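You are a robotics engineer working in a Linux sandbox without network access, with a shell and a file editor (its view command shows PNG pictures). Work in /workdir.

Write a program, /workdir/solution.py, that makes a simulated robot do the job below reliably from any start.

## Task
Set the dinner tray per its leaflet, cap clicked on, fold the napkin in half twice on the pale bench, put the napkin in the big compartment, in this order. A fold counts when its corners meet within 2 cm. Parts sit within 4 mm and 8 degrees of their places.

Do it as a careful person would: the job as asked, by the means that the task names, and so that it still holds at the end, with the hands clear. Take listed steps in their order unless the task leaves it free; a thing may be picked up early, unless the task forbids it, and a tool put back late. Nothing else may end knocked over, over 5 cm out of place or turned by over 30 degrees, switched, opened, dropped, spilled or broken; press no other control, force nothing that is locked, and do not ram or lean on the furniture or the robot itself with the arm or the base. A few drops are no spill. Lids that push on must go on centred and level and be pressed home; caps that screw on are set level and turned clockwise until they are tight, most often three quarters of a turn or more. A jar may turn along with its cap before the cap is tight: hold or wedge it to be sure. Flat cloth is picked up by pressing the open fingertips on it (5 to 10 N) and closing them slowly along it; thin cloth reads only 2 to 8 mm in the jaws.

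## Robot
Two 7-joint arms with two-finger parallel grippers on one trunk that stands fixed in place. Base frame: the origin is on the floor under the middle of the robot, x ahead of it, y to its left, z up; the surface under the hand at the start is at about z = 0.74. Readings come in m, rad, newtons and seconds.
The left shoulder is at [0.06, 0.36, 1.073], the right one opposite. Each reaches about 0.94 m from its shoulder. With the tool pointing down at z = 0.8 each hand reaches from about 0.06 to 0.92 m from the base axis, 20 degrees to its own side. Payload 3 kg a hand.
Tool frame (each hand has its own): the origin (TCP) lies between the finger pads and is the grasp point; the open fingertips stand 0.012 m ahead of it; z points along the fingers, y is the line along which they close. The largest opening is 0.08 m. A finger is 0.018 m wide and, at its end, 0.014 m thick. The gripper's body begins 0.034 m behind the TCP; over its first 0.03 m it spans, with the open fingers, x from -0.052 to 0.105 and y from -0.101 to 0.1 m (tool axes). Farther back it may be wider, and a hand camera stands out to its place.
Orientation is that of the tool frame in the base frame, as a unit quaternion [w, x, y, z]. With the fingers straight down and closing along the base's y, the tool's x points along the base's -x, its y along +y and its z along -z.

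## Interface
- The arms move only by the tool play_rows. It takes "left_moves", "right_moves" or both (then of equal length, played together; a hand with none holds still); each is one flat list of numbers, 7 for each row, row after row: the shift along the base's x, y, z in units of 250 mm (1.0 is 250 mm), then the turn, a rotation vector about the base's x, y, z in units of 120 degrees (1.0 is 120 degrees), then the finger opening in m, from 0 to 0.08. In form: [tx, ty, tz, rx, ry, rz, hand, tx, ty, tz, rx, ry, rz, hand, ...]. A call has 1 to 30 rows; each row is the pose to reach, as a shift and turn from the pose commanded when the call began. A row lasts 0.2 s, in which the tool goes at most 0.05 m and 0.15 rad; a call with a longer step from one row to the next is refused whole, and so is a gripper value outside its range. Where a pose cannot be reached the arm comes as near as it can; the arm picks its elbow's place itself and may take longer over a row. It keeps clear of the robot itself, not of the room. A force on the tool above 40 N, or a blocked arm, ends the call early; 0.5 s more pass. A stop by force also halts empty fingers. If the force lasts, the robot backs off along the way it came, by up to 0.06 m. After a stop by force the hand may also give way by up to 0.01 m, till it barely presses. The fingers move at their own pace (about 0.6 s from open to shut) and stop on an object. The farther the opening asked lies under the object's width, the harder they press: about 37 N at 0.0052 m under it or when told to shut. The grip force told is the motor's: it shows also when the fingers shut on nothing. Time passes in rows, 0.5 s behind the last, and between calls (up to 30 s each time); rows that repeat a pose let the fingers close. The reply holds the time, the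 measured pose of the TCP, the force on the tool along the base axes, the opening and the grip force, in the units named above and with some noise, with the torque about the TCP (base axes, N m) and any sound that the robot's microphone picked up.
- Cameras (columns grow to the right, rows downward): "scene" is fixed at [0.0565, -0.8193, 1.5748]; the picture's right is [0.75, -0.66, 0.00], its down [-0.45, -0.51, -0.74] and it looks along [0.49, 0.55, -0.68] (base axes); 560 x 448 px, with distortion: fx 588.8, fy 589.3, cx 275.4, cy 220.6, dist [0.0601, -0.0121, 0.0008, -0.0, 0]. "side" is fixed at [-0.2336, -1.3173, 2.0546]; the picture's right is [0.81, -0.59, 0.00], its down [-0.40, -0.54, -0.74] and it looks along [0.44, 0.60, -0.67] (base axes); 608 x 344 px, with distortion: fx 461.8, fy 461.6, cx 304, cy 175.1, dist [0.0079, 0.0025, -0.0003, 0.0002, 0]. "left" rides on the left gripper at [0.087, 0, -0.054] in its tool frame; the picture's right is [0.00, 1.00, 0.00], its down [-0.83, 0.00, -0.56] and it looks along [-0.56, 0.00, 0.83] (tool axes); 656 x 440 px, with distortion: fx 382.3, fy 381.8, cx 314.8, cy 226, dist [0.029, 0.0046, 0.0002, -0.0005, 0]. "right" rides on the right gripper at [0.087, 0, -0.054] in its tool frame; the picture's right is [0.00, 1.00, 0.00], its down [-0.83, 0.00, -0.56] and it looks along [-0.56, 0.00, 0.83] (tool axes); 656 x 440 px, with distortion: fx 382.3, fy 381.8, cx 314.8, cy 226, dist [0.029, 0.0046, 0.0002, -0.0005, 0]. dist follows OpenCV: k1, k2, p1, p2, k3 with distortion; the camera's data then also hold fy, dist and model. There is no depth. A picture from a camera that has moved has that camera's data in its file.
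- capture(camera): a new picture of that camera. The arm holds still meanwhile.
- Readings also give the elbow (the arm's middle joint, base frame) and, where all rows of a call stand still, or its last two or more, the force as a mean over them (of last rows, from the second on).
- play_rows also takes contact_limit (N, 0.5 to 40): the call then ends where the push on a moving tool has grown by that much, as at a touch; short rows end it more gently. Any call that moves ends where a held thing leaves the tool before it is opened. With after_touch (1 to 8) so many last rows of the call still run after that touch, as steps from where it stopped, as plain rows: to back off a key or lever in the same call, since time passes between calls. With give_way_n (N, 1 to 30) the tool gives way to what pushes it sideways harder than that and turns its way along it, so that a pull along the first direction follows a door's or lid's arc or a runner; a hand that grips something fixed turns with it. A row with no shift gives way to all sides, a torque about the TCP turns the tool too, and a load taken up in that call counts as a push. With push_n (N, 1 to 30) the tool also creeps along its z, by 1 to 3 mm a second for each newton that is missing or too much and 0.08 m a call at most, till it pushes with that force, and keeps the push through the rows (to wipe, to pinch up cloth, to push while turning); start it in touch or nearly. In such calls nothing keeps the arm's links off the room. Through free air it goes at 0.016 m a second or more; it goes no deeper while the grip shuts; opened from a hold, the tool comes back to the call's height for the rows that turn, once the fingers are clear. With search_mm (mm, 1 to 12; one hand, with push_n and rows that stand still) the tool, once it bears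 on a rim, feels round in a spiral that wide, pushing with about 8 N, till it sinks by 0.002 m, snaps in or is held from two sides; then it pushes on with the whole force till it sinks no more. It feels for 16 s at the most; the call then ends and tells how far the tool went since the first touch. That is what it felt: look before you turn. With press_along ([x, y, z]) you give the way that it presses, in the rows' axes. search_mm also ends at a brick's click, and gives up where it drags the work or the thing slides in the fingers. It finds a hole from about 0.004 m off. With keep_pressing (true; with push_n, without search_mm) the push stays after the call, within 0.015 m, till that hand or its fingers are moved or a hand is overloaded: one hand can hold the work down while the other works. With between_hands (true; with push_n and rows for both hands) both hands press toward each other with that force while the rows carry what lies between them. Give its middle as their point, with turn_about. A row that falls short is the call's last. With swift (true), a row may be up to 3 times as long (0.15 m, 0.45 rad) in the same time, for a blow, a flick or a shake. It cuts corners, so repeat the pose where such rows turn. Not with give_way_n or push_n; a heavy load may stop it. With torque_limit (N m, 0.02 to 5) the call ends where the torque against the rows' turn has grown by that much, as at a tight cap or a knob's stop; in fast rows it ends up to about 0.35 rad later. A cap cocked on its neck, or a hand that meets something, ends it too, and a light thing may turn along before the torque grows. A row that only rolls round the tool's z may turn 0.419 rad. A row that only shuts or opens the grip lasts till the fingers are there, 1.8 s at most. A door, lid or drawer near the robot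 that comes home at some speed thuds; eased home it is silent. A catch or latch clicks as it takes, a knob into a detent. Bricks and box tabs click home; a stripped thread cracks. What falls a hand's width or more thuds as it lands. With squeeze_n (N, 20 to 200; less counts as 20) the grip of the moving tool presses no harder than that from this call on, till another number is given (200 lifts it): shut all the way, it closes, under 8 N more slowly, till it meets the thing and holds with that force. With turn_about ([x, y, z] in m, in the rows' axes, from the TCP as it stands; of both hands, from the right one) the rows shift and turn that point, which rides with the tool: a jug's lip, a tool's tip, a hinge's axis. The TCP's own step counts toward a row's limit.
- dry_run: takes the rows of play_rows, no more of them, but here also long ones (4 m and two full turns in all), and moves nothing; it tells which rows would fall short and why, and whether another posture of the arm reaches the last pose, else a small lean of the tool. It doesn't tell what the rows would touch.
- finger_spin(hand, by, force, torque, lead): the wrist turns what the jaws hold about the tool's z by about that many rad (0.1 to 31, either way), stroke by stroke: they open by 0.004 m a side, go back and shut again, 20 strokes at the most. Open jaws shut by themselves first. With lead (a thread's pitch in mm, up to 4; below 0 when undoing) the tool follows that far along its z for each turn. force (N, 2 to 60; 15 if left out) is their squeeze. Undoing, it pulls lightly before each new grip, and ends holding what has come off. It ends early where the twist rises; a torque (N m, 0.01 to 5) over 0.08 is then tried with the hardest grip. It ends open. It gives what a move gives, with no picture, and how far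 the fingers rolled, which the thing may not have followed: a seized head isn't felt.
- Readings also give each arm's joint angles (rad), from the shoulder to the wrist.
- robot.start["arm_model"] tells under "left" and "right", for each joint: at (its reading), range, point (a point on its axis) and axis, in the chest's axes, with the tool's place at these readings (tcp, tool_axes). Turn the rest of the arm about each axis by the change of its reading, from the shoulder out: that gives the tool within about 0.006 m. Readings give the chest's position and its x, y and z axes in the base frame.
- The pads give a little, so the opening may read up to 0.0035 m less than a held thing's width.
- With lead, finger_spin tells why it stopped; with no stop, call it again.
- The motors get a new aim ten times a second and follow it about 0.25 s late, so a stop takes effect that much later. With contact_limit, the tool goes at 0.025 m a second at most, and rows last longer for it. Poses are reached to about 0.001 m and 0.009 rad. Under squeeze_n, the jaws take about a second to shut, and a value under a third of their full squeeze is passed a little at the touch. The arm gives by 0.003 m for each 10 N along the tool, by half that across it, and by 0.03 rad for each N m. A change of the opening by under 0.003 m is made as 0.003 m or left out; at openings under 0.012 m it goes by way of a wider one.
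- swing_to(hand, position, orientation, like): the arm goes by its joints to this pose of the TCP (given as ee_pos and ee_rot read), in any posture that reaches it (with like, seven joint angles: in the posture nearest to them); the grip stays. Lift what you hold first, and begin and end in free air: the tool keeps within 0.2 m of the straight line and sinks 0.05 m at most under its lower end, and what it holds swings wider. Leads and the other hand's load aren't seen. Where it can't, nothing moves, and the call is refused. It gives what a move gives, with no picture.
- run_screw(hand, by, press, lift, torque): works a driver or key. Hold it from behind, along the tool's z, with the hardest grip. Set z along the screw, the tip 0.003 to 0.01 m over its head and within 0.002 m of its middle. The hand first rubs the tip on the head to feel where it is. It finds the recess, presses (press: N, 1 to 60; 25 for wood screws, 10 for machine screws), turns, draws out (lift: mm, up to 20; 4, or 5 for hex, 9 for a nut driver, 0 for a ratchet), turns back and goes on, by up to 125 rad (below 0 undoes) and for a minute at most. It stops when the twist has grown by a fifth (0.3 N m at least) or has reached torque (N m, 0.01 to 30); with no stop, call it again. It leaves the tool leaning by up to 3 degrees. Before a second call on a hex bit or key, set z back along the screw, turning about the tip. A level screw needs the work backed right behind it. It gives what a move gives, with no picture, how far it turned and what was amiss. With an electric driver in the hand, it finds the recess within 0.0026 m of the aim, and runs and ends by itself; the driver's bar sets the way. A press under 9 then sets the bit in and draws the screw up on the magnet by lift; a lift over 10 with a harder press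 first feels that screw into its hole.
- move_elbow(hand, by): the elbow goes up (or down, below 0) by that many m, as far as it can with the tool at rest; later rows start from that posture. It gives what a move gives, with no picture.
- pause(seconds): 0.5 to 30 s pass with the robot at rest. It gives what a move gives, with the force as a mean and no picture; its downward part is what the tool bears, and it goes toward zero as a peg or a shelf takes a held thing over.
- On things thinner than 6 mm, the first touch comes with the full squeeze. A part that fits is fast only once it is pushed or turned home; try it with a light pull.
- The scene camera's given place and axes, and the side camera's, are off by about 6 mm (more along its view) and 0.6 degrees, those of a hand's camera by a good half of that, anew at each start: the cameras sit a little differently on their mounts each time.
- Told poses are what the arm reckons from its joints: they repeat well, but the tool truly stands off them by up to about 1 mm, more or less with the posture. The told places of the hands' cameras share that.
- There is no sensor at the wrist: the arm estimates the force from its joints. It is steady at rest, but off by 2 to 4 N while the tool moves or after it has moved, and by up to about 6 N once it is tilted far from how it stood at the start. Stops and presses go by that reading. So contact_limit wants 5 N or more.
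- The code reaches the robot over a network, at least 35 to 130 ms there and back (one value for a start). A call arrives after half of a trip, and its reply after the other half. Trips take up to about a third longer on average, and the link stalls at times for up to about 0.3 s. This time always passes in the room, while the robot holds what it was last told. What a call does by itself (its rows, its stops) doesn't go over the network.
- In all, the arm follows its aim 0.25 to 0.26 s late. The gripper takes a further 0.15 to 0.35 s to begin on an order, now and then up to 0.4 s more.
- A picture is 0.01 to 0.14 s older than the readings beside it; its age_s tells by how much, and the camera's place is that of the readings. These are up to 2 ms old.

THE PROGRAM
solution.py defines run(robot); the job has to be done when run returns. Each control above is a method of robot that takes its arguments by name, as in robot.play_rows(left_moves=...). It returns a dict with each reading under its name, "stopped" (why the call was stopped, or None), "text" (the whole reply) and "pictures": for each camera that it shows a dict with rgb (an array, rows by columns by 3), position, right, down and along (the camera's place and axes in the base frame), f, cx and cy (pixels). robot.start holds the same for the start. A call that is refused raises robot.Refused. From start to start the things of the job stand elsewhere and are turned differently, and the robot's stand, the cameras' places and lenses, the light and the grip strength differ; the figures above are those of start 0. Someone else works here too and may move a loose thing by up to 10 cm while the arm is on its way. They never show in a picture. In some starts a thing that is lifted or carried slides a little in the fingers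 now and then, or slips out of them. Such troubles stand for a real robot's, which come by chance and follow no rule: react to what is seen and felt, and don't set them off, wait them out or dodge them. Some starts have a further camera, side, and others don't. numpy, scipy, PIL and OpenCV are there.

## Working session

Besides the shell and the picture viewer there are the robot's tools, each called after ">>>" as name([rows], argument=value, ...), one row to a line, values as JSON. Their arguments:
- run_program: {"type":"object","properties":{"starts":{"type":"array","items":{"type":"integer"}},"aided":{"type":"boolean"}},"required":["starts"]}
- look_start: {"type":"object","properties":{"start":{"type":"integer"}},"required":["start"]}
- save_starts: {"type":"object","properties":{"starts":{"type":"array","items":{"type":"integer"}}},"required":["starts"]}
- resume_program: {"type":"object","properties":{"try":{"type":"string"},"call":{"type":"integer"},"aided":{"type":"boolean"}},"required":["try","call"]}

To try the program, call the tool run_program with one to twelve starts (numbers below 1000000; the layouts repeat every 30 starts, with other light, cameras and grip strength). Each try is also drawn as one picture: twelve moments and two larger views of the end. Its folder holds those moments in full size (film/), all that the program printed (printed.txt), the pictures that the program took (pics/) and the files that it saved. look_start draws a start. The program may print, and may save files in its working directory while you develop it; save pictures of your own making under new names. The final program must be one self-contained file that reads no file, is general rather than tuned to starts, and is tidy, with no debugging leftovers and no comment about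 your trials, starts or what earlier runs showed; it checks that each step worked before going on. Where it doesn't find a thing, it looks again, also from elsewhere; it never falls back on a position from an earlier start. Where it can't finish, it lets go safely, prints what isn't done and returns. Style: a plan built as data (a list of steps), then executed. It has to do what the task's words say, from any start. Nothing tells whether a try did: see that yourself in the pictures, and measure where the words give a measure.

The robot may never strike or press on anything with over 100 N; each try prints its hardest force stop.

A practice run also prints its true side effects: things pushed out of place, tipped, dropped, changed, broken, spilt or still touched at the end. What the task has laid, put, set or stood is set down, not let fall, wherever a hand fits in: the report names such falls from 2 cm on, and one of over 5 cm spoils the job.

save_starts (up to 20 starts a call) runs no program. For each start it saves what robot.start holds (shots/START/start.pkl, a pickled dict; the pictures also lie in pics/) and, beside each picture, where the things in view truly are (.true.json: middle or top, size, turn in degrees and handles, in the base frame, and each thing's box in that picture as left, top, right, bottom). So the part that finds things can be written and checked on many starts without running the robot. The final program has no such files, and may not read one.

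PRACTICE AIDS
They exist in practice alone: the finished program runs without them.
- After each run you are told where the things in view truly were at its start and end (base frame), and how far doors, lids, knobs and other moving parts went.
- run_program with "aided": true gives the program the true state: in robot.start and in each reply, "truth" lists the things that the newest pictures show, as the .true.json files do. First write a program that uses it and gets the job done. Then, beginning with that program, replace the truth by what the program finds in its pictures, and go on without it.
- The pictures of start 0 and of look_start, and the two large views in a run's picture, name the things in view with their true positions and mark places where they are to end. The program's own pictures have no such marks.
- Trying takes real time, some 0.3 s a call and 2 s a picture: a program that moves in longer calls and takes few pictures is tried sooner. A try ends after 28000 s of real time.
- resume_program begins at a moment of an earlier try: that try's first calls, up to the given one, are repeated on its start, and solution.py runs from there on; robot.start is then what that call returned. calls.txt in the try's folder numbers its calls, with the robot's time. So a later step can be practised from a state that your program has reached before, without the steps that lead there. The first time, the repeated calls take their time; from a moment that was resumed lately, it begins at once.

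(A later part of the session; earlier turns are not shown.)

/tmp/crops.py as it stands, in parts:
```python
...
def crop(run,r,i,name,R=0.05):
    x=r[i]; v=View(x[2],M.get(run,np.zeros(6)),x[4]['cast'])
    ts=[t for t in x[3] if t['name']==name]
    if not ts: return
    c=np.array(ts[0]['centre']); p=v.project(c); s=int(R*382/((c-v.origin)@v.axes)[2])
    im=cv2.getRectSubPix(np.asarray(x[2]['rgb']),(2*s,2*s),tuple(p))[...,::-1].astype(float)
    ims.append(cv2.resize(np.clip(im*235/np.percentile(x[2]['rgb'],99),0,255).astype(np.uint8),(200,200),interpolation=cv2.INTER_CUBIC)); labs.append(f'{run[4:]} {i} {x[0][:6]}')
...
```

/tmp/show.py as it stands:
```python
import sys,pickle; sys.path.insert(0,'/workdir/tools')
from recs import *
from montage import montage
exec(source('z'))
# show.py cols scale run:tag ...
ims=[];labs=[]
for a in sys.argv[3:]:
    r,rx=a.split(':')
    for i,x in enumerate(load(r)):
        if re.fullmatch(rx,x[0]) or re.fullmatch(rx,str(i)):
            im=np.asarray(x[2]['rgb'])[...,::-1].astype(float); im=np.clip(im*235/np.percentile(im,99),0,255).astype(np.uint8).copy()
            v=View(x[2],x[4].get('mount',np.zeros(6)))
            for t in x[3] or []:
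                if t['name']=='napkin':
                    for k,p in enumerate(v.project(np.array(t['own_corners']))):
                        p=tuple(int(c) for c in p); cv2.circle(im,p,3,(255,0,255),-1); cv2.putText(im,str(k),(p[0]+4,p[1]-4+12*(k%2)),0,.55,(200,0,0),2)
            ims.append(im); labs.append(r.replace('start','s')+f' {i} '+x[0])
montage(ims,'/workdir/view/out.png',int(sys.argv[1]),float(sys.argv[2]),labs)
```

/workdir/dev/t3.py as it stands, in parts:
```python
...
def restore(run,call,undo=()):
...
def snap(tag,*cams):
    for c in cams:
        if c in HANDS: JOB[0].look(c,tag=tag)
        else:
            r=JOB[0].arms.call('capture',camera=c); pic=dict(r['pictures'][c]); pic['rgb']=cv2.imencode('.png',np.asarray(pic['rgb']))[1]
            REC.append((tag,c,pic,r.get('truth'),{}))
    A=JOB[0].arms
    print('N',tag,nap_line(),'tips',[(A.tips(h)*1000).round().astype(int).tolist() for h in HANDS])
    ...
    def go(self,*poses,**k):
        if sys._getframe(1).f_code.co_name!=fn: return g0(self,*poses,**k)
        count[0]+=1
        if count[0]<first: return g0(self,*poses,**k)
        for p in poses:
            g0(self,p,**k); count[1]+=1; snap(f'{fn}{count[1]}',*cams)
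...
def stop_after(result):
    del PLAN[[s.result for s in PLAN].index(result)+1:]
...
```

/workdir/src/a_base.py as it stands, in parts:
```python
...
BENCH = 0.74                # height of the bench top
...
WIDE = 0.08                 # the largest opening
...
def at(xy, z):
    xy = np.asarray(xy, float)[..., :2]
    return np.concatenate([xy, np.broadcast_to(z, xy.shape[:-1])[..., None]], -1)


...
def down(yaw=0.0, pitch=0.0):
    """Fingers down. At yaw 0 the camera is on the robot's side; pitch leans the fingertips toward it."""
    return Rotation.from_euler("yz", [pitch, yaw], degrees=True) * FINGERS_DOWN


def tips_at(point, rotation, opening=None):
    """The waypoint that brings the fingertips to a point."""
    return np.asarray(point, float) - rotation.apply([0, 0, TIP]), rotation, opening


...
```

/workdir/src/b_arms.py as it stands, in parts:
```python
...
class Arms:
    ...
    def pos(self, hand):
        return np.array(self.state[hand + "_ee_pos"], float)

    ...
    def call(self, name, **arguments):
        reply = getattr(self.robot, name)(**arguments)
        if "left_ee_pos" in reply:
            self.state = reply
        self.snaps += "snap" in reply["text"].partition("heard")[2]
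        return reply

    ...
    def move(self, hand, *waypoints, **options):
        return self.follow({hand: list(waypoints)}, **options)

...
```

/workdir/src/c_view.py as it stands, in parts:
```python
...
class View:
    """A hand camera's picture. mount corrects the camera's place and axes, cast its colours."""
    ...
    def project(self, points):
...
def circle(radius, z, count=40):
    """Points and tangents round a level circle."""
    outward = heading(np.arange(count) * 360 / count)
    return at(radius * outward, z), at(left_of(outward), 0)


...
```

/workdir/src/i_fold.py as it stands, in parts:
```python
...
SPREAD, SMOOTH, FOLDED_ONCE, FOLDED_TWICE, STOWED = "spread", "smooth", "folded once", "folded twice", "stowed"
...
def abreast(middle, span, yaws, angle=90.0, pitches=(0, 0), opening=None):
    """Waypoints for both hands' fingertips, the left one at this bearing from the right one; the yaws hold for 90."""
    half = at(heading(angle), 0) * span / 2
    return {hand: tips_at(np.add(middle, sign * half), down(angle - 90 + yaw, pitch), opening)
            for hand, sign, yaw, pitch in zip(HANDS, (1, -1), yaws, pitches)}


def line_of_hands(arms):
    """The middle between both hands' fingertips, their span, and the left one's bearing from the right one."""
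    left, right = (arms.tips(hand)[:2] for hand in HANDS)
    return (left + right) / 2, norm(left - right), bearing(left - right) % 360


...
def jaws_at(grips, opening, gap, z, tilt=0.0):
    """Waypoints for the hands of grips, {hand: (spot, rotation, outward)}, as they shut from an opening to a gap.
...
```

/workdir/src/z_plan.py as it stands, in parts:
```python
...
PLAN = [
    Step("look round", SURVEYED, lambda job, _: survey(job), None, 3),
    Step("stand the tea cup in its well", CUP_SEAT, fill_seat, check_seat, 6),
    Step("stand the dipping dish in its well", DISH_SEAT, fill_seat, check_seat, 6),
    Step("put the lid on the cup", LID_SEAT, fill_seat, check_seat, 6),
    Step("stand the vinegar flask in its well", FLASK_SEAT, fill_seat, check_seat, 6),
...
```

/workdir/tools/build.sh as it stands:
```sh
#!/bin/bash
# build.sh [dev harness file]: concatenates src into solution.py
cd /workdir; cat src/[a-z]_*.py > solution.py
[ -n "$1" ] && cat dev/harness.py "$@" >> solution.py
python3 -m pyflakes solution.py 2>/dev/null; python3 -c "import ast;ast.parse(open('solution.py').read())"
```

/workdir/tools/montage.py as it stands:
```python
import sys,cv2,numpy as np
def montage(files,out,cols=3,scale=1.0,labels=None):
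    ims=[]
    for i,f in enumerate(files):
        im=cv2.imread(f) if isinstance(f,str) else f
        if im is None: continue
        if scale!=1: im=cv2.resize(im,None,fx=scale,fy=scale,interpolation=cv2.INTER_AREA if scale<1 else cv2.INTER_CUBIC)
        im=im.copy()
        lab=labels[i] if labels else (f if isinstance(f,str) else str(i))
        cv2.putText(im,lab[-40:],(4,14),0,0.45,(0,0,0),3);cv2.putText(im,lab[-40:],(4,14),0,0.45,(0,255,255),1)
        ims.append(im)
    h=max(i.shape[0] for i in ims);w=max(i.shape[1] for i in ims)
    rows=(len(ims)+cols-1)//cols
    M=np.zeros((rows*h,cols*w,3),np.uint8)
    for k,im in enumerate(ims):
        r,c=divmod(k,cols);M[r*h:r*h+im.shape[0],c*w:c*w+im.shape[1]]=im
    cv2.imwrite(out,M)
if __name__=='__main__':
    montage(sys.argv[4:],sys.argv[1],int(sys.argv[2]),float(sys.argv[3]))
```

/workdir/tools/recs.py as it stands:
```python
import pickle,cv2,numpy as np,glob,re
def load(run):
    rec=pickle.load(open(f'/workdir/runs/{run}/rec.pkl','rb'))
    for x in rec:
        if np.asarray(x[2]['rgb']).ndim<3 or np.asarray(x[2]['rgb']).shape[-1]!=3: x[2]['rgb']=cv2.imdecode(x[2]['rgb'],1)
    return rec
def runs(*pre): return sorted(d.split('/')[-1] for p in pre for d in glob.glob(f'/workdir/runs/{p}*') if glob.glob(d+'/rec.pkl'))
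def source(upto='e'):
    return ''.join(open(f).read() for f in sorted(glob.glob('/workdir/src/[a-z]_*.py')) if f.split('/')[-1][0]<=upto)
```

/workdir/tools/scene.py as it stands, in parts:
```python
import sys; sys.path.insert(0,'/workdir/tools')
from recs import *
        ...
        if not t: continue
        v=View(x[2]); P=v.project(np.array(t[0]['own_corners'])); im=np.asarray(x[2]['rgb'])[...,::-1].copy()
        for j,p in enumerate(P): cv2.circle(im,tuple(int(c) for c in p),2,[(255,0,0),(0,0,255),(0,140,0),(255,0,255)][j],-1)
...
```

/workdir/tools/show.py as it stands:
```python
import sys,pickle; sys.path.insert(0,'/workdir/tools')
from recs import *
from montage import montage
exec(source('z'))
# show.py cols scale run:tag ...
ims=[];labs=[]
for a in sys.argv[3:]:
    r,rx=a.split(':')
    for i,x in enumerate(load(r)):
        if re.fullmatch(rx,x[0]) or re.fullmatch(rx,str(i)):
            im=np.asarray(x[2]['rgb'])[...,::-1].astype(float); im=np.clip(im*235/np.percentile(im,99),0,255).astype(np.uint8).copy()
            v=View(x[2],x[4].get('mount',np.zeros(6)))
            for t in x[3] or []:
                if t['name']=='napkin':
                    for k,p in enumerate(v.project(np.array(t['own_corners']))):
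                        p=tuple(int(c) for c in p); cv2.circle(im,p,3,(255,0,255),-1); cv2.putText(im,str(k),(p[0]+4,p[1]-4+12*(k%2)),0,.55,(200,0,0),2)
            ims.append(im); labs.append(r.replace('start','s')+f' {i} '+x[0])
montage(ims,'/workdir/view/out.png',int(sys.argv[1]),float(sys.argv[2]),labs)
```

```bash
cd /workdir; grep -E "^N [a-z]|^F|^C" runs/103_start23/log.txt | sed 's/open 0.*tips/tips/'; python3 tools/show.py 4 0.5 "103_start23:.*"
```

```text
N held [[477,-68,747],[476,-72,743],[533,-89,769],[533,-82,772]] tips [[532, -99, 773], [533, -226, 774]]
N open [[477,-68,746],[476,-72,742],[533,-88,745],[533,-85,746]] tips [[533, -98, 776], [533, -226, 776]]
N off [[477,-68,745],[476,-72,742],[494,-84,760],[452,-84,758]] tips [[553, -99, 800], [553, -226, 801]]
N adown [[477,-68,745],[476,-71,741],[495,-84,760],[455,-83,759]] tips [[550, -95, 745], [572, -326, 920]]
N a0.046 [[472,-68,742],[472,-72,741],[473,-85,748],[450,-84,756]] tips [[535, -95, 745], [572, -326, 920]]
F [1.9, 0.2, 0.5]
N a0.08 [[463,-69,742],[463,-73,741],[460,-87,744],[442,-85,756]] tips [[517, -95, 745], [572, -326, 920]]
F [0.2, 0.7, 1.8]
N aup [[462,-70,742],[463,-73,741],[463,-87,753],[441,-86,758]] tips [[518, -94, 784], [572, -326, 920]]
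N bdown [[462,-70,742],[463,-73,741],[463,-87,753],[442,-86,758]] tips [[530, -96, 745], [572, -326, 920]]
N b0.046 [[455,-70,742],[456,-74,741],[453,-89,751],[435,-87,756]] tips [[515, -95, 746], [572, -326, 920]]
F [0.8, 1.2, -0.2]
N b0.08 [[435,-71,742],[436,-75,741],[431,-90,744],[416,-88,756]] tips [[497, -95, 745], [572, -326, 920]]
F [0.8, 0.4, 2.5]
N bup [[435,-71,742],[436,-75,741],[434,-90,753],[415,-89,757]] tips [[497, -95, 785], [572, -326, 920]]
C overlook True 0.258 [[407, -83], [441, -244], [600, -212], [571, -54]] [165, 162, 161, 166]
```

View /workdir/view/out.png

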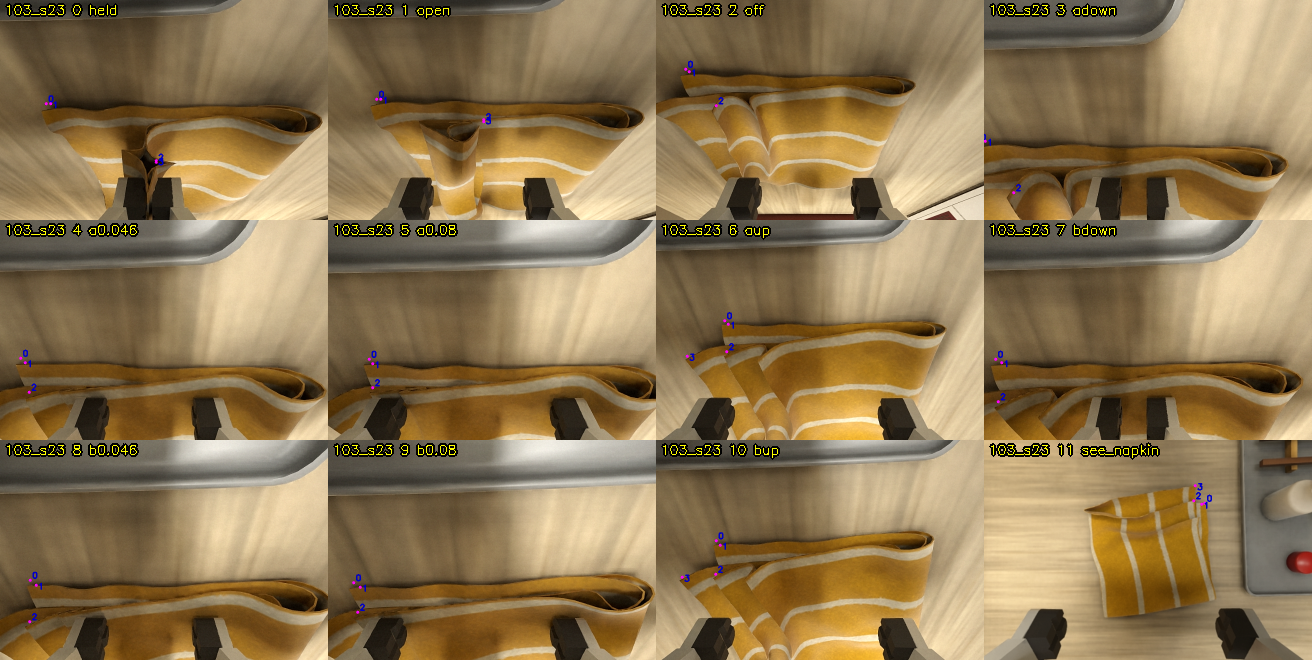

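```bash
cd /workdir && cat > tools/crop.py <<'E'
import sys; sys.path.insert(0,'/workdir/tools')
from recs import *
from montage import montage
exec(source('z'))
# crop.py cols scale x0 x1 y0 y1 run:regex
cols,sc=int(sys.argv[1]),float(sys.argv[2]); x0,x1,y0,y1=map(int,sys.argv[3:7]); ims=[];labs=[]
for a in sys.argv[7:]:
    r,rx=a.split(':')
    for i,x in enumerate(load(r)):
        if re.fullmatch(rx,x[0]) or re.fullmatch(rx,str(i)):
            im=np.asarray(x[2]['rgb'])[...,::-1].astype(float); im=np.clip(255*(im/np.percentile(im,99))**.75,0,255).astype(np.uint8)
            im=cv2.resize(im[y0:y1,x0:x1],None,fx=sc,fy=sc,interpolation=cv2.INTER_CUBIC)
            v=View(x[2],x[4].get('mount',np.zeros(6)))
            for t in x[3] or []:
                if t['name']=='napkin':
                    for k,p in enumerate(v.project(np.array(t['own_corners']))):
                        cv2.circle(im,(int((p[0]-x0)*sc),int((p[1]-y0)*sc)),2,[(255,0,0),(0,0,255),(0,140,0),(255,0,255)][k],-1)
            ims.append(im); labs.append(r.replace('start','s')+f' {i} '+x[0])
montage(ims,'/workdir/view/out.png',cols,1.0,labs)
E
python3 tools/crop.py 2 1.2 0 656 130 440 "103_start23:[012]"
```

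```text
(no output)
```

View /workdir/view/out.png

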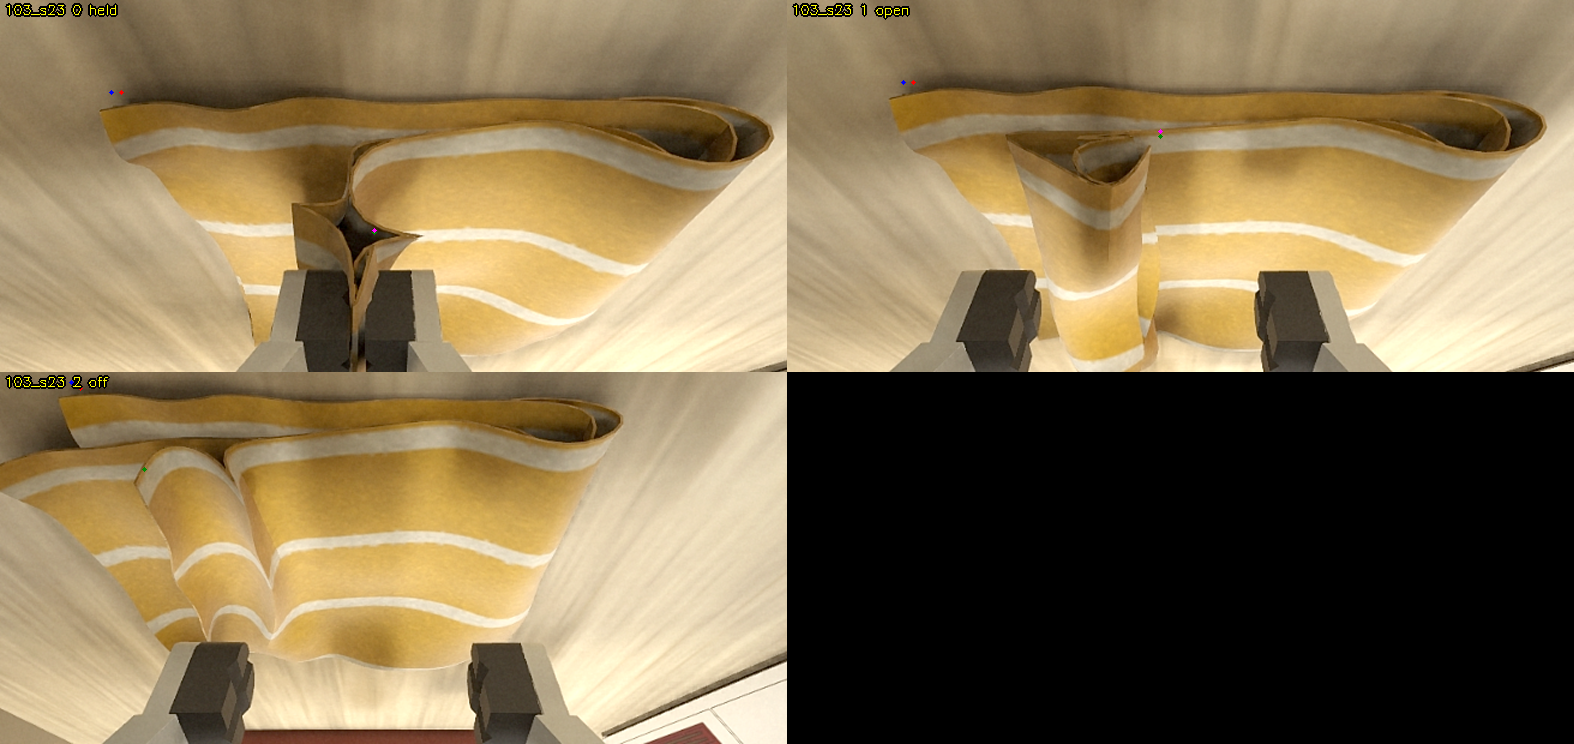

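```bash
cd /workdir && cat > dev/x.py <<'E'
RUN='102_start23'
restore(RUN,75); stop_after(FOLDED_TWICE)
def iron(arms, hand, end, outward, yaw, first, tilt, tag, push=10):
    grips = {hand: (end - outward * WIDE / 2, down(yaw), outward)}
    arms.go(*[jaws_at(grips, WIDE, first, h, tilt) for h in (BENCH + 0.04, BENCH+0.008)], speed=0.08); snap(tag+'down','left')
    gaps=np.r_[[first]*5,np.arange(first,WIDE,0.005),WIDE,WIDE]
    arms.move(hand,*[jaws_at(grips, WIDE, gap, BENCH+0.008, tilt)[hand] for gap in gaps],push_n=push,press_along=[0,0,-1]); snap(tag+'end','left'); print('F',arms.state['left_contact_force'])
    arms.go(jaws_at(grips, WIDE, WIDE, BENCH+0.045), speed=0.08); snap(tag+'up','left')
def f(job,_):
    arms=job.arms
    middle, span, angle = line_of_hands(arms)
    def held(xy, z, gap=None, s=span): return abreast(at(xy, z), s, (-90,90), 90, (-14,-14), gap)
    end=np.array([0.477,middle[1]+0.016])
    def over(a,z,gap=None): return held(end+(a,0),z,gap)
    arms.go(over(.10,.83),over(.17,.88),speed=.08); snap('top','left')
    arms.go(over(.13,.855),over(.10,.82),over(.075,.785),speed=.08); snap('mid','left')
    arms.go(over(.055,.762),speed=.05); snap('held','left')
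    arms.go(*[over(.055,.762, 0.06)] * 10); snap('open','left')
    arms.go(over(.06,.80), speed=0.08); snap('off','left')
    arms.go({'right':(arms.pos('right')+(0.02,-0.1,0.12),)})
    end=end+(0,span/2+0.004)
    iron(arms,'left',end+(-0.005,0),np.array([-1.,0]),-90,0.04,-2.5,'a')
PLAN[-1]=PLAN[-1]._replace(act=f,tries=1)
E
tools/build.sh dev/t2.py dev/t3.py dev/x.py
```

```text
(no output)
```

>>> resume_program(try="102_start23", call=84, aided=true)

```text
start 23: the program ran to its end; ended at 218 s after 22 calls; force stops 0; side effects: none; picture: runs/104_start23/film.png
truly, at the start (base frame, m): tea cup middle [0.437, 0.182, 0.78], turned -88.0 degrees; dipping dish middle [0.44, 0.1, 0.757], turned -88.0 degrees; vinegar flask middle [0.442, 0.024, 0.779], turned -88.0 degrees; tea cup lid middle [0.516, 0.144, 0.758], turned -88.0 degrees; walnut chopstick middle [0.351, 0.099, 0.759], turned -88.0 degrees; walnut chopstick middle [0.385, 0.1, 0.759], turned -88.0 degrees; flask cap middle [0.519, 0.054, 0.754], turned -88.0 degrees; napkin middle [0.672, 0.265, 0.757], its own corners [[0.613, 0.327, 0.741], [0.594, 0.187, 0.741], [0.751, 0.199, 0.741], [0.734, 0.344, 0.741]], 25% lying open; pale bench top [0.696, -0.25, 0.74], turned -90.0 degrees; big compartment top [0.576, -0.525, 0.745], turned -90.0 degrees; grey prep tray middle [0.443, 0.102, 0.748], turned -88.0 degrees; dinner tray leaflet middle [0.871, -0.22, 0.873], turned -102.0 degrees; bamboo peg middle [0.553, 0.525, 0.791], turned -90.0 degrees; bamboo peg middle [0.509, 0.525, 0.791], turned -90.0 degrees; bamboo peg middle [0.597, 0.525, 0.791], turned -90.0 degrees; bamboo peg middle [0.465, 0.525, 0.791], turned -90.0 degrees
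truly, at the end (base frame, m): tea cup middle [0.437, 0.182, 0.78], turned -88.0 degrees; dipping dish middle [0.44, 0.1, 0.757], turned -88.0 degrees; vinegar flask middle [0.442, 0.024, 0.779], turned -88.0 degrees; tea cup lid middle [0.516, 0.144, 0.758], turned -88.0 degrees; walnut chopstick middle [0.351, 0.099, 0.759], turned -88.0 degrees; walnut chopstick middle [0.385, 0.1, 0.759], turned -88.0 degrees; flask cap middle [0.519, 0.054, 0.754], turned -88.0 degrees; napkin middle [0.557, -0.144, 0.744], its own corners [[0.475, -0.07, 0.745], [0.476, -0.073, 0.742], [0.513, -0.069, 0.761], [0.502, -0.075, 0.755]], 27% lying open; pale bench top [0.696, -0.25, 0.74], turned -90.0 degrees; big compartment top [0.576, -0.525, 0.745], turned -90.0 degrees; bamboo peg middle [0.465, 0.525, 0.791], turned -90.0 degrees; bamboo peg middle [0.509, 0.525, 0.791], turned -90.0 degrees; bamboo peg middle [0.465, 0.57, 0.791], turned -90.0 degrees; bamboo peg middle [0.553, 0.525, 0.791], turned -90.0 degrees; bamboo peg middle [0.509, 0.57, 0.791], turned -90.0 degrees; bamboo peg middle [0.553, 0.57, 0.791], turned -90.0 degrees
```

```bash
cd /workdir; grep -E "^N [a-z]|^F|^C" runs/104_start23/log.txt | sed 's/open 0.*tips/tips/'; python3 tools/crop.py 3 0.65 0 656 100 440 "104_start23:[^s].*"
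```

```text
N top [[476,-69,748],[475,-72,744],[648,-72,876],[649,-65,879]] tips [[647, -82, 880], [647, -209, 880]]
N mid [[475,-69,748],[475,-72,743],[553,-73,781],[553,-66,784]] tips [[552, -83, 786], [552, -210, 785]]
N held [[476,-69,747],[475,-72,743],[532,-73,758],[533,-66,760]] tips [[532, -83, 762], [532, -210, 762]]
N open [[475,-69,747],[475,-72,742],[518,-71,760],[507,-70,764]] tips [[532, -82, 762], [532, -210, 762]]
N off [[475,-69,747],[475,-72,742],[518,-71,760],[499,-68,764]] tips [[537, -83, 800], [537, -210, 800]]
N adown [[474,-69,746],[475,-72,742],[522,-68,759],[502,-76,747]] tips [[532, -78, 748], [557, -309, 920]]
N aend [[478,-69,745],[479,-72,742],[516,-70,761],[505,-75,755]] tips [[515, -81, 744], [557, -309, 920]]
F [3.6, 0.8, 9.4]
N aup [[475,-70,745],[476,-73,742],[513,-69,761],[502,-75,755]] tips [[508, -77, 779], [557, -309, 920]]
C overlook False 0.242 [[473, -67], [482, -226], [639, -222], [640, -68]] [160, 156, 154, 167]
C overlook True 0.238 [[472, -69], [481, -227], [634, -222], [632, -59]] [158, 153, 162, 160]
```

View /workdir/view/out.png

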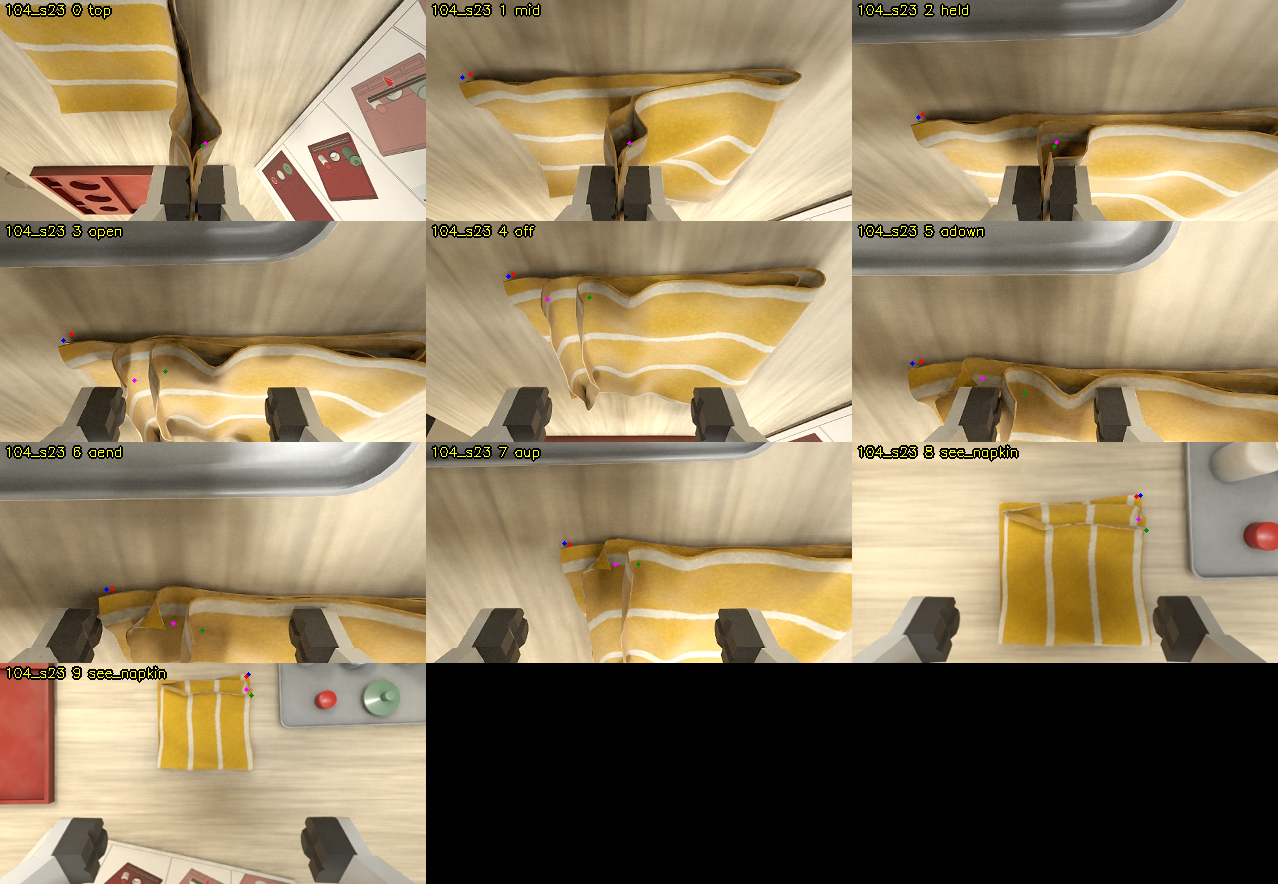

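```bash
cd /workdir && cat > dev/x.py <<'E'
RUN='102_start23'
restore(RUN,75); stop_after(FOLDED_TWICE)
def f(job,_):
    arms=job.arms
    middle, span, angle = line_of_hands(arms)
    def held(xy, z, gap=None, s=span): return abreast(at(xy, z), s, (-90,90), 90, (-14,-14), gap)
    end=np.array([0.477,middle[1]+0.016])
    def over(a,z,gap=None): return held(end+(a,0),z,gap)
    arms.go(over(.10,.83),over(.17,.88),over(.13,.855),over(.10,.82),over(.075,.785),speed=.08)
    arms.go(over(.052,.762),speed=.05)
    arms.go(*[over(.052,.762, 0.04)] * 6)
    arms.go(over(.045,.756),over(.01,.756),speed=.04); snap('wipe1','left')
    arms.go(over(-.005,.752),over(-.012,.747),over(-.012,.747),speed=.04); snap('wipe2','left')
    arms.go(over(-.012,.78,0.05),over(.01,.80),speed=.06); snap('off','left')
    arms.go({'right':(arms.pos('right')+(0.02,-0.1,0.12),)})
    end=end+(0.008,span/2+0.004)
    def tip(dx,dy,z,g=0.0): return {'left':tips_at(at(end+(dx,dy),z),down(-90),g)}
    arms.go(tip(0,0,.79),tip(0,0,.79),tip(0,0,.79),tip(0,0,.743),speed=.06); print('F',arms.state['left_contact_force'])
    arms.go(tip(0,0,.79),speed=.06); snap('press1s','left')
    arms.go(tip(0,0,.743),speed=.06); arms.call('pause',seconds=20)
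    arms.go(tip(0,0,.79),speed=.06); snap('press20s','left')
    arms.go(*[tip(0,-dy,z) for dy in np.arange(0.02,0.15,0.02) for z in (.77,.743,.743,.77)],tip(0,0,.79),speed=.08); snap('pressall','left')
PLAN[-1]=PLAN[-1]._replace(act=f,tries=1)
E
tools/build.sh dev/t2.py dev/t3.py dev/x.py
```

```text
(no output)
```

>>> resume_program(try="102_start23", call=84, aided=true)

```text
start 23: the program ran to its end; ended at 254 s after 25 calls; force stops 0; side effects: none; picture: runs/105_start23/film.png
truly, at the start (base frame, m): tea cup middle [0.437, 0.182, 0.78], turned -88.0 degrees; dipping dish middle [0.44, 0.1, 0.757], turned -88.0 degrees; vinegar flask middle [0.442, 0.024, 0.779], turned -88.0 degrees; tea cup lid middle [0.516, 0.144, 0.758], turned -88.0 degrees; walnut chopstick middle [0.351, 0.099, 0.759], turned -88.0 degrees; walnut chopstick middle [0.385, 0.1, 0.759], turned -88.0 degrees; flask cap middle [0.519, 0.054, 0.754], turned -88.0 degrees; napkin middle [0.672, 0.265, 0.757], its own corners [[0.613, 0.327, 0.741], [0.594, 0.187, 0.741], [0.751, 0.199, 0.741], [0.734, 0.344, 0.741]], 25% lying open; pale bench top [0.696, -0.25, 0.74], turned -90.0 degrees; big compartment top [0.576, -0.525, 0.745], turned -90.0 degrees; grey prep tray middle [0.443, 0.102, 0.748], turned -88.0 degrees; dinner tray leaflet middle [0.871, -0.22, 0.873], turned -102.0 degrees; bamboo peg middle [0.553, 0.525, 0.791], turned -90.0 degrees; bamboo peg middle [0.509, 0.525, 0.791], turned -90.0 degrees; bamboo peg middle [0.597, 0.525, 0.791], turned -90.0 degrees; bamboo peg middle [0.465, 0.525, 0.791], turned -90.0 degrees
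truly, at the end (base frame, m): tea cup middle [0.437, 0.182, 0.78], turned -88.0 degrees; dipping dish middle [0.44, 0.1, 0.757], turned -88.0 degrees; vinegar flask middle [0.442, 0.024, 0.779], turned -86.0 degrees; tea cup lid middle [0.516, 0.144, 0.758], turned -88.0 degrees; walnut chopstick middle [0.351, 0.099, 0.759], turned -88.0 degrees; walnut chopstick middle [0.385, 0.1, 0.759], turned -88.0 degrees; flask cap middle [0.519, 0.054, 0.754], turned -88.0 degrees; napkin middle [0.533, -0.145, 0.744], its own corners [[0.473, -0.062, 0.741], [0.473, -0.066, 0.741], [0.475, -0.059, 0.749], [0.469, -0.056, 0.749]], 27% lying open; pale bench top [0.696, -0.25, 0.74], turned -90.0 degrees; big compartment top [0.576, -0.525, 0.745], turned -90.0 degrees; bamboo peg middle [0.465, 0.525, 0.791], turned -90.0 degrees; bamboo peg middle [0.509, 0.525, 0.791], turned -90.0 degrees; bamboo peg middle [0.465, 0.57, 0.791], turned -90.0 degrees; bamboo peg middle [0.553, 0.525, 0.791], turned -90.0 degrees; bamboo peg middle [0.509, 0.57, 0.791], turned -90.0 degrees; bamboo peg middle [0.553, 0.57, 0.791], turned -90.0 degrees
```

```bash
cd /workdir; grep -E "^N [a-z]|^F|^C" runs/105_start23/log.txt | sed 's/open 0.*tips/tips/'; python3 tools/crop.py 3 0.65 0 656 100 440 "105_start23:[^s].*"
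```

```text
N wipe1 [[476,-67,746],[475,-70,742],[507,-67,759],[491,-65,765]] tips [[488, -83, 756], [487, -210, 756]]
N wipe2 [[473,-63,741],[473,-66,740],[479,-60,743],[469,-56,743]] tips [[464, -83, 747], [465, -210, 747]]
N off [[473,-62,743],[474,-66,742],[483,-60,757],[474,-56,756]] tips [[487, -83, 799], [486, -209, 800]]
F [0.3, 1.2, 2.8]
N press1s [[473,-62,742],[473,-66,741],[478,-59,751],[471,-56,751]] tips [[484, -79, 790], [507, -309, 920]]
N press20s [[473,-62,741],[473,-66,741],[478,-59,751],[471,-56,751]] tips [[485, -79, 789], [507, -309, 920]]
N pressall [[473,-62,741],[473,-66,741],[475,-59,749],[469,-56,749]] tips [[485, -80, 791], [507, -309, 920]]
C overlook False 0.249 [[467, -52], [435, -209], [602, -233], [624, -69]] [161, 169, 165, 158]
C overlook True 0.239 [[466, -54], [435, -207], [601, -233], [618, -72]] [156, 169, 162, 153]
```

View /workdir/view/out.png

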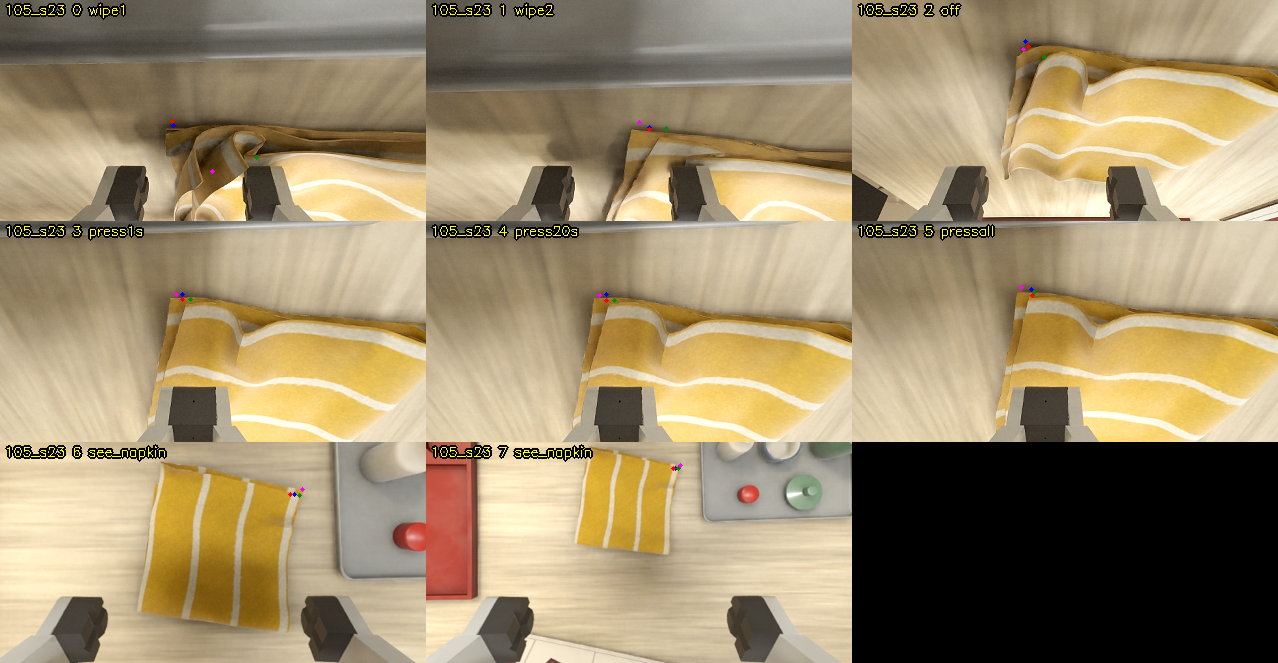

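```bash
cd /workdir && for d in runs/102_start2[235] runs/094_start{9,12}; do echo $d; awk '/STEP.*check_fold_once/,/STEP.*check_fold_twice/' $d/log.txt | grep -E "^C|^N|^P" | sed 's/ open.*//' | cut -c1-130; done
```

```text
runs/102_start22
C overlook True 0.476 [[322, -76], [325, -236], [655, -233], [639, -72]] [159, 329, 161, 317]
N [[320,-78,741],[323,-84,741],[641,-82,741],[637,-74,742]]
C g False 0.269 [[511, -71], [414, -245], [652, -249], [640, -69]] [200, 238, 180, 129]
N [[320,-78,741],[323,-84,741],[641,-82,741],[637,-74,742]]
C left sees [ 0.6397 -0.0686]
P [('left', 0.0034, 37.0), ('right', 0.0084, 32.1)]
C g False 0.100 [[479, -68], [440, -124], [568, -218], [586, -133]] [68, 158, 86, 125]
N [[327,-81,741],[329,-87,741],[566,-85,793],[566,-77,794]]
C left sees [ 0.5863 -0.1377]
C g True 0.077 [[470, -58], [469, -230], [524, -226], [524, -61]] [172, 55, 165, 54]
N [[469,-62,741],[471,-68,741],[552,-85,831],[553,-77,832]]
C left sees [ 0.4697 -0.0577]
runs/102_start23
C overlook True 0.477 [[316, -85], [324, -243], [654, -240], [638, -80]] [158, 330, 161, 321]
N [[321,-87,748],[323,-90,743],[640,-89,741],[636,-80,742]]
C g False 0.285 [[506, -82], [409, -260], [649, -264], [636, -81]] [202, 240, 184, 130]
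N [[321,-87,748],[323,-90,743],[640,-89,741],[636,-80,742]]
C left sees [ 0.6361 -0.0812]
P [('left', 0.0048, 14.5), ('right', 0.0096, 27.2)]
C g False 0.092 [[474, -80], [436, -136], [567, -221], [583, -147]] [67, 156, 76, 128]
N [[331,-87,748],[331,-90,743],[566,-92,792],[566,-84,794]]
C left sees [ 0.5841 -0.1547]
C g True 0.079 [[466, -74], [469, -248], [524, -248], [524, -73]] [174, 55, 175, 58]
N [[475,-71,747],[474,-75,743],[551,-92,833],[551,-85,835]]
C left sees [ 0.4661 -0.0745]
runs/102_start25
C overlook True 0.482 [[321, -77], [328, -240], [659, -238], [644, -78]] [163, 331, 161, 323]
N [[321,-78,741],[328,-88,742],[645,-87,741],[642,-79,742]]
C g False 0.296 [[513, -80], [407, -266], [654, -267], [643, -78]] [214, 247, 189, 129]
N [[321,-78,741],[328,-88,742],[645,-87,741],[642,-79,742]]
C left sees [ 0.6426 -0.0782]
P [('left', 0.0036, 29.1), ('right', 0.0097, 28.4)]
C g False 0.106 [[482, -76], [442, -135], [574, -223], [591, -142]] [71, 159, 82, 127]
N [[330,-76,741],[334,-87,742],[573,-89,793],[573,-81,794]]
C left sees [ 0.5924 -0.1539]
C g True 0.088 [[472, -58], [470, -250], [528, -245], [529, -66]] [192, 59, 179, 58]
N [[476,-60,741],[480,-71,742],[558,-89,832],[558,-81,834]]
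C left sees [ 0.4717 -0.0581]
runs/094_start9
C overlook True 0.475 [[320, -72], [327, -235], [658, -232], [641, -72]] [163, 331, 160, 321]
N [[319,-73,741],[325,-85,742],[642,-80,741],[639,-73,742]]
C g False 0.297 [[512, -75], [408, -261], [656, -262], [641, -73]] [214, 248, 189, 130]
N [[319,-73,741],[325,-85,742],[642,-80,741],[639,-73,742]]
C left sees [ 0.6413 -0.0734]
P [('left', 0.0051, 6.9), ('right', 0.0035, 25.4)]
C g False 0.105 [[481, -73], [439, -129], [572, -229], [586, -141]] [69, 167, 89, 126]
N [[327,-74,741],[331,-87,743],[569,-82,792],[570,-76,794]]
C left sees [ 0.5867 -0.146 ]
C g True 0.085 [[470, -58], [469, -246], [527, -242], [527, -64]] [188, 58, 178, 58]
N [[473,-56,741],[477,-69,743],[556,-83,831],[556,-77,833]]
C left sees [ 0.4696 -0.0578]
runs/094_start12
C overlook True 0.441 [[297, -94], [297, -252], [602, -250], [586, -89]] [157, 305, 161, 289]
N [[282,-92,725],[278,-103,725],[590,-96,741],[585,-90,742]]
C g False 0.278 [[452, -89], [357, -264], [591, -266], [583, -91]] [200, 234, 174, 131]
N [[282,-92,725],[278,-103,725],[590,-96,741],[585,-90,742]]
C left sees [ 0.5828 -0.0913]
```

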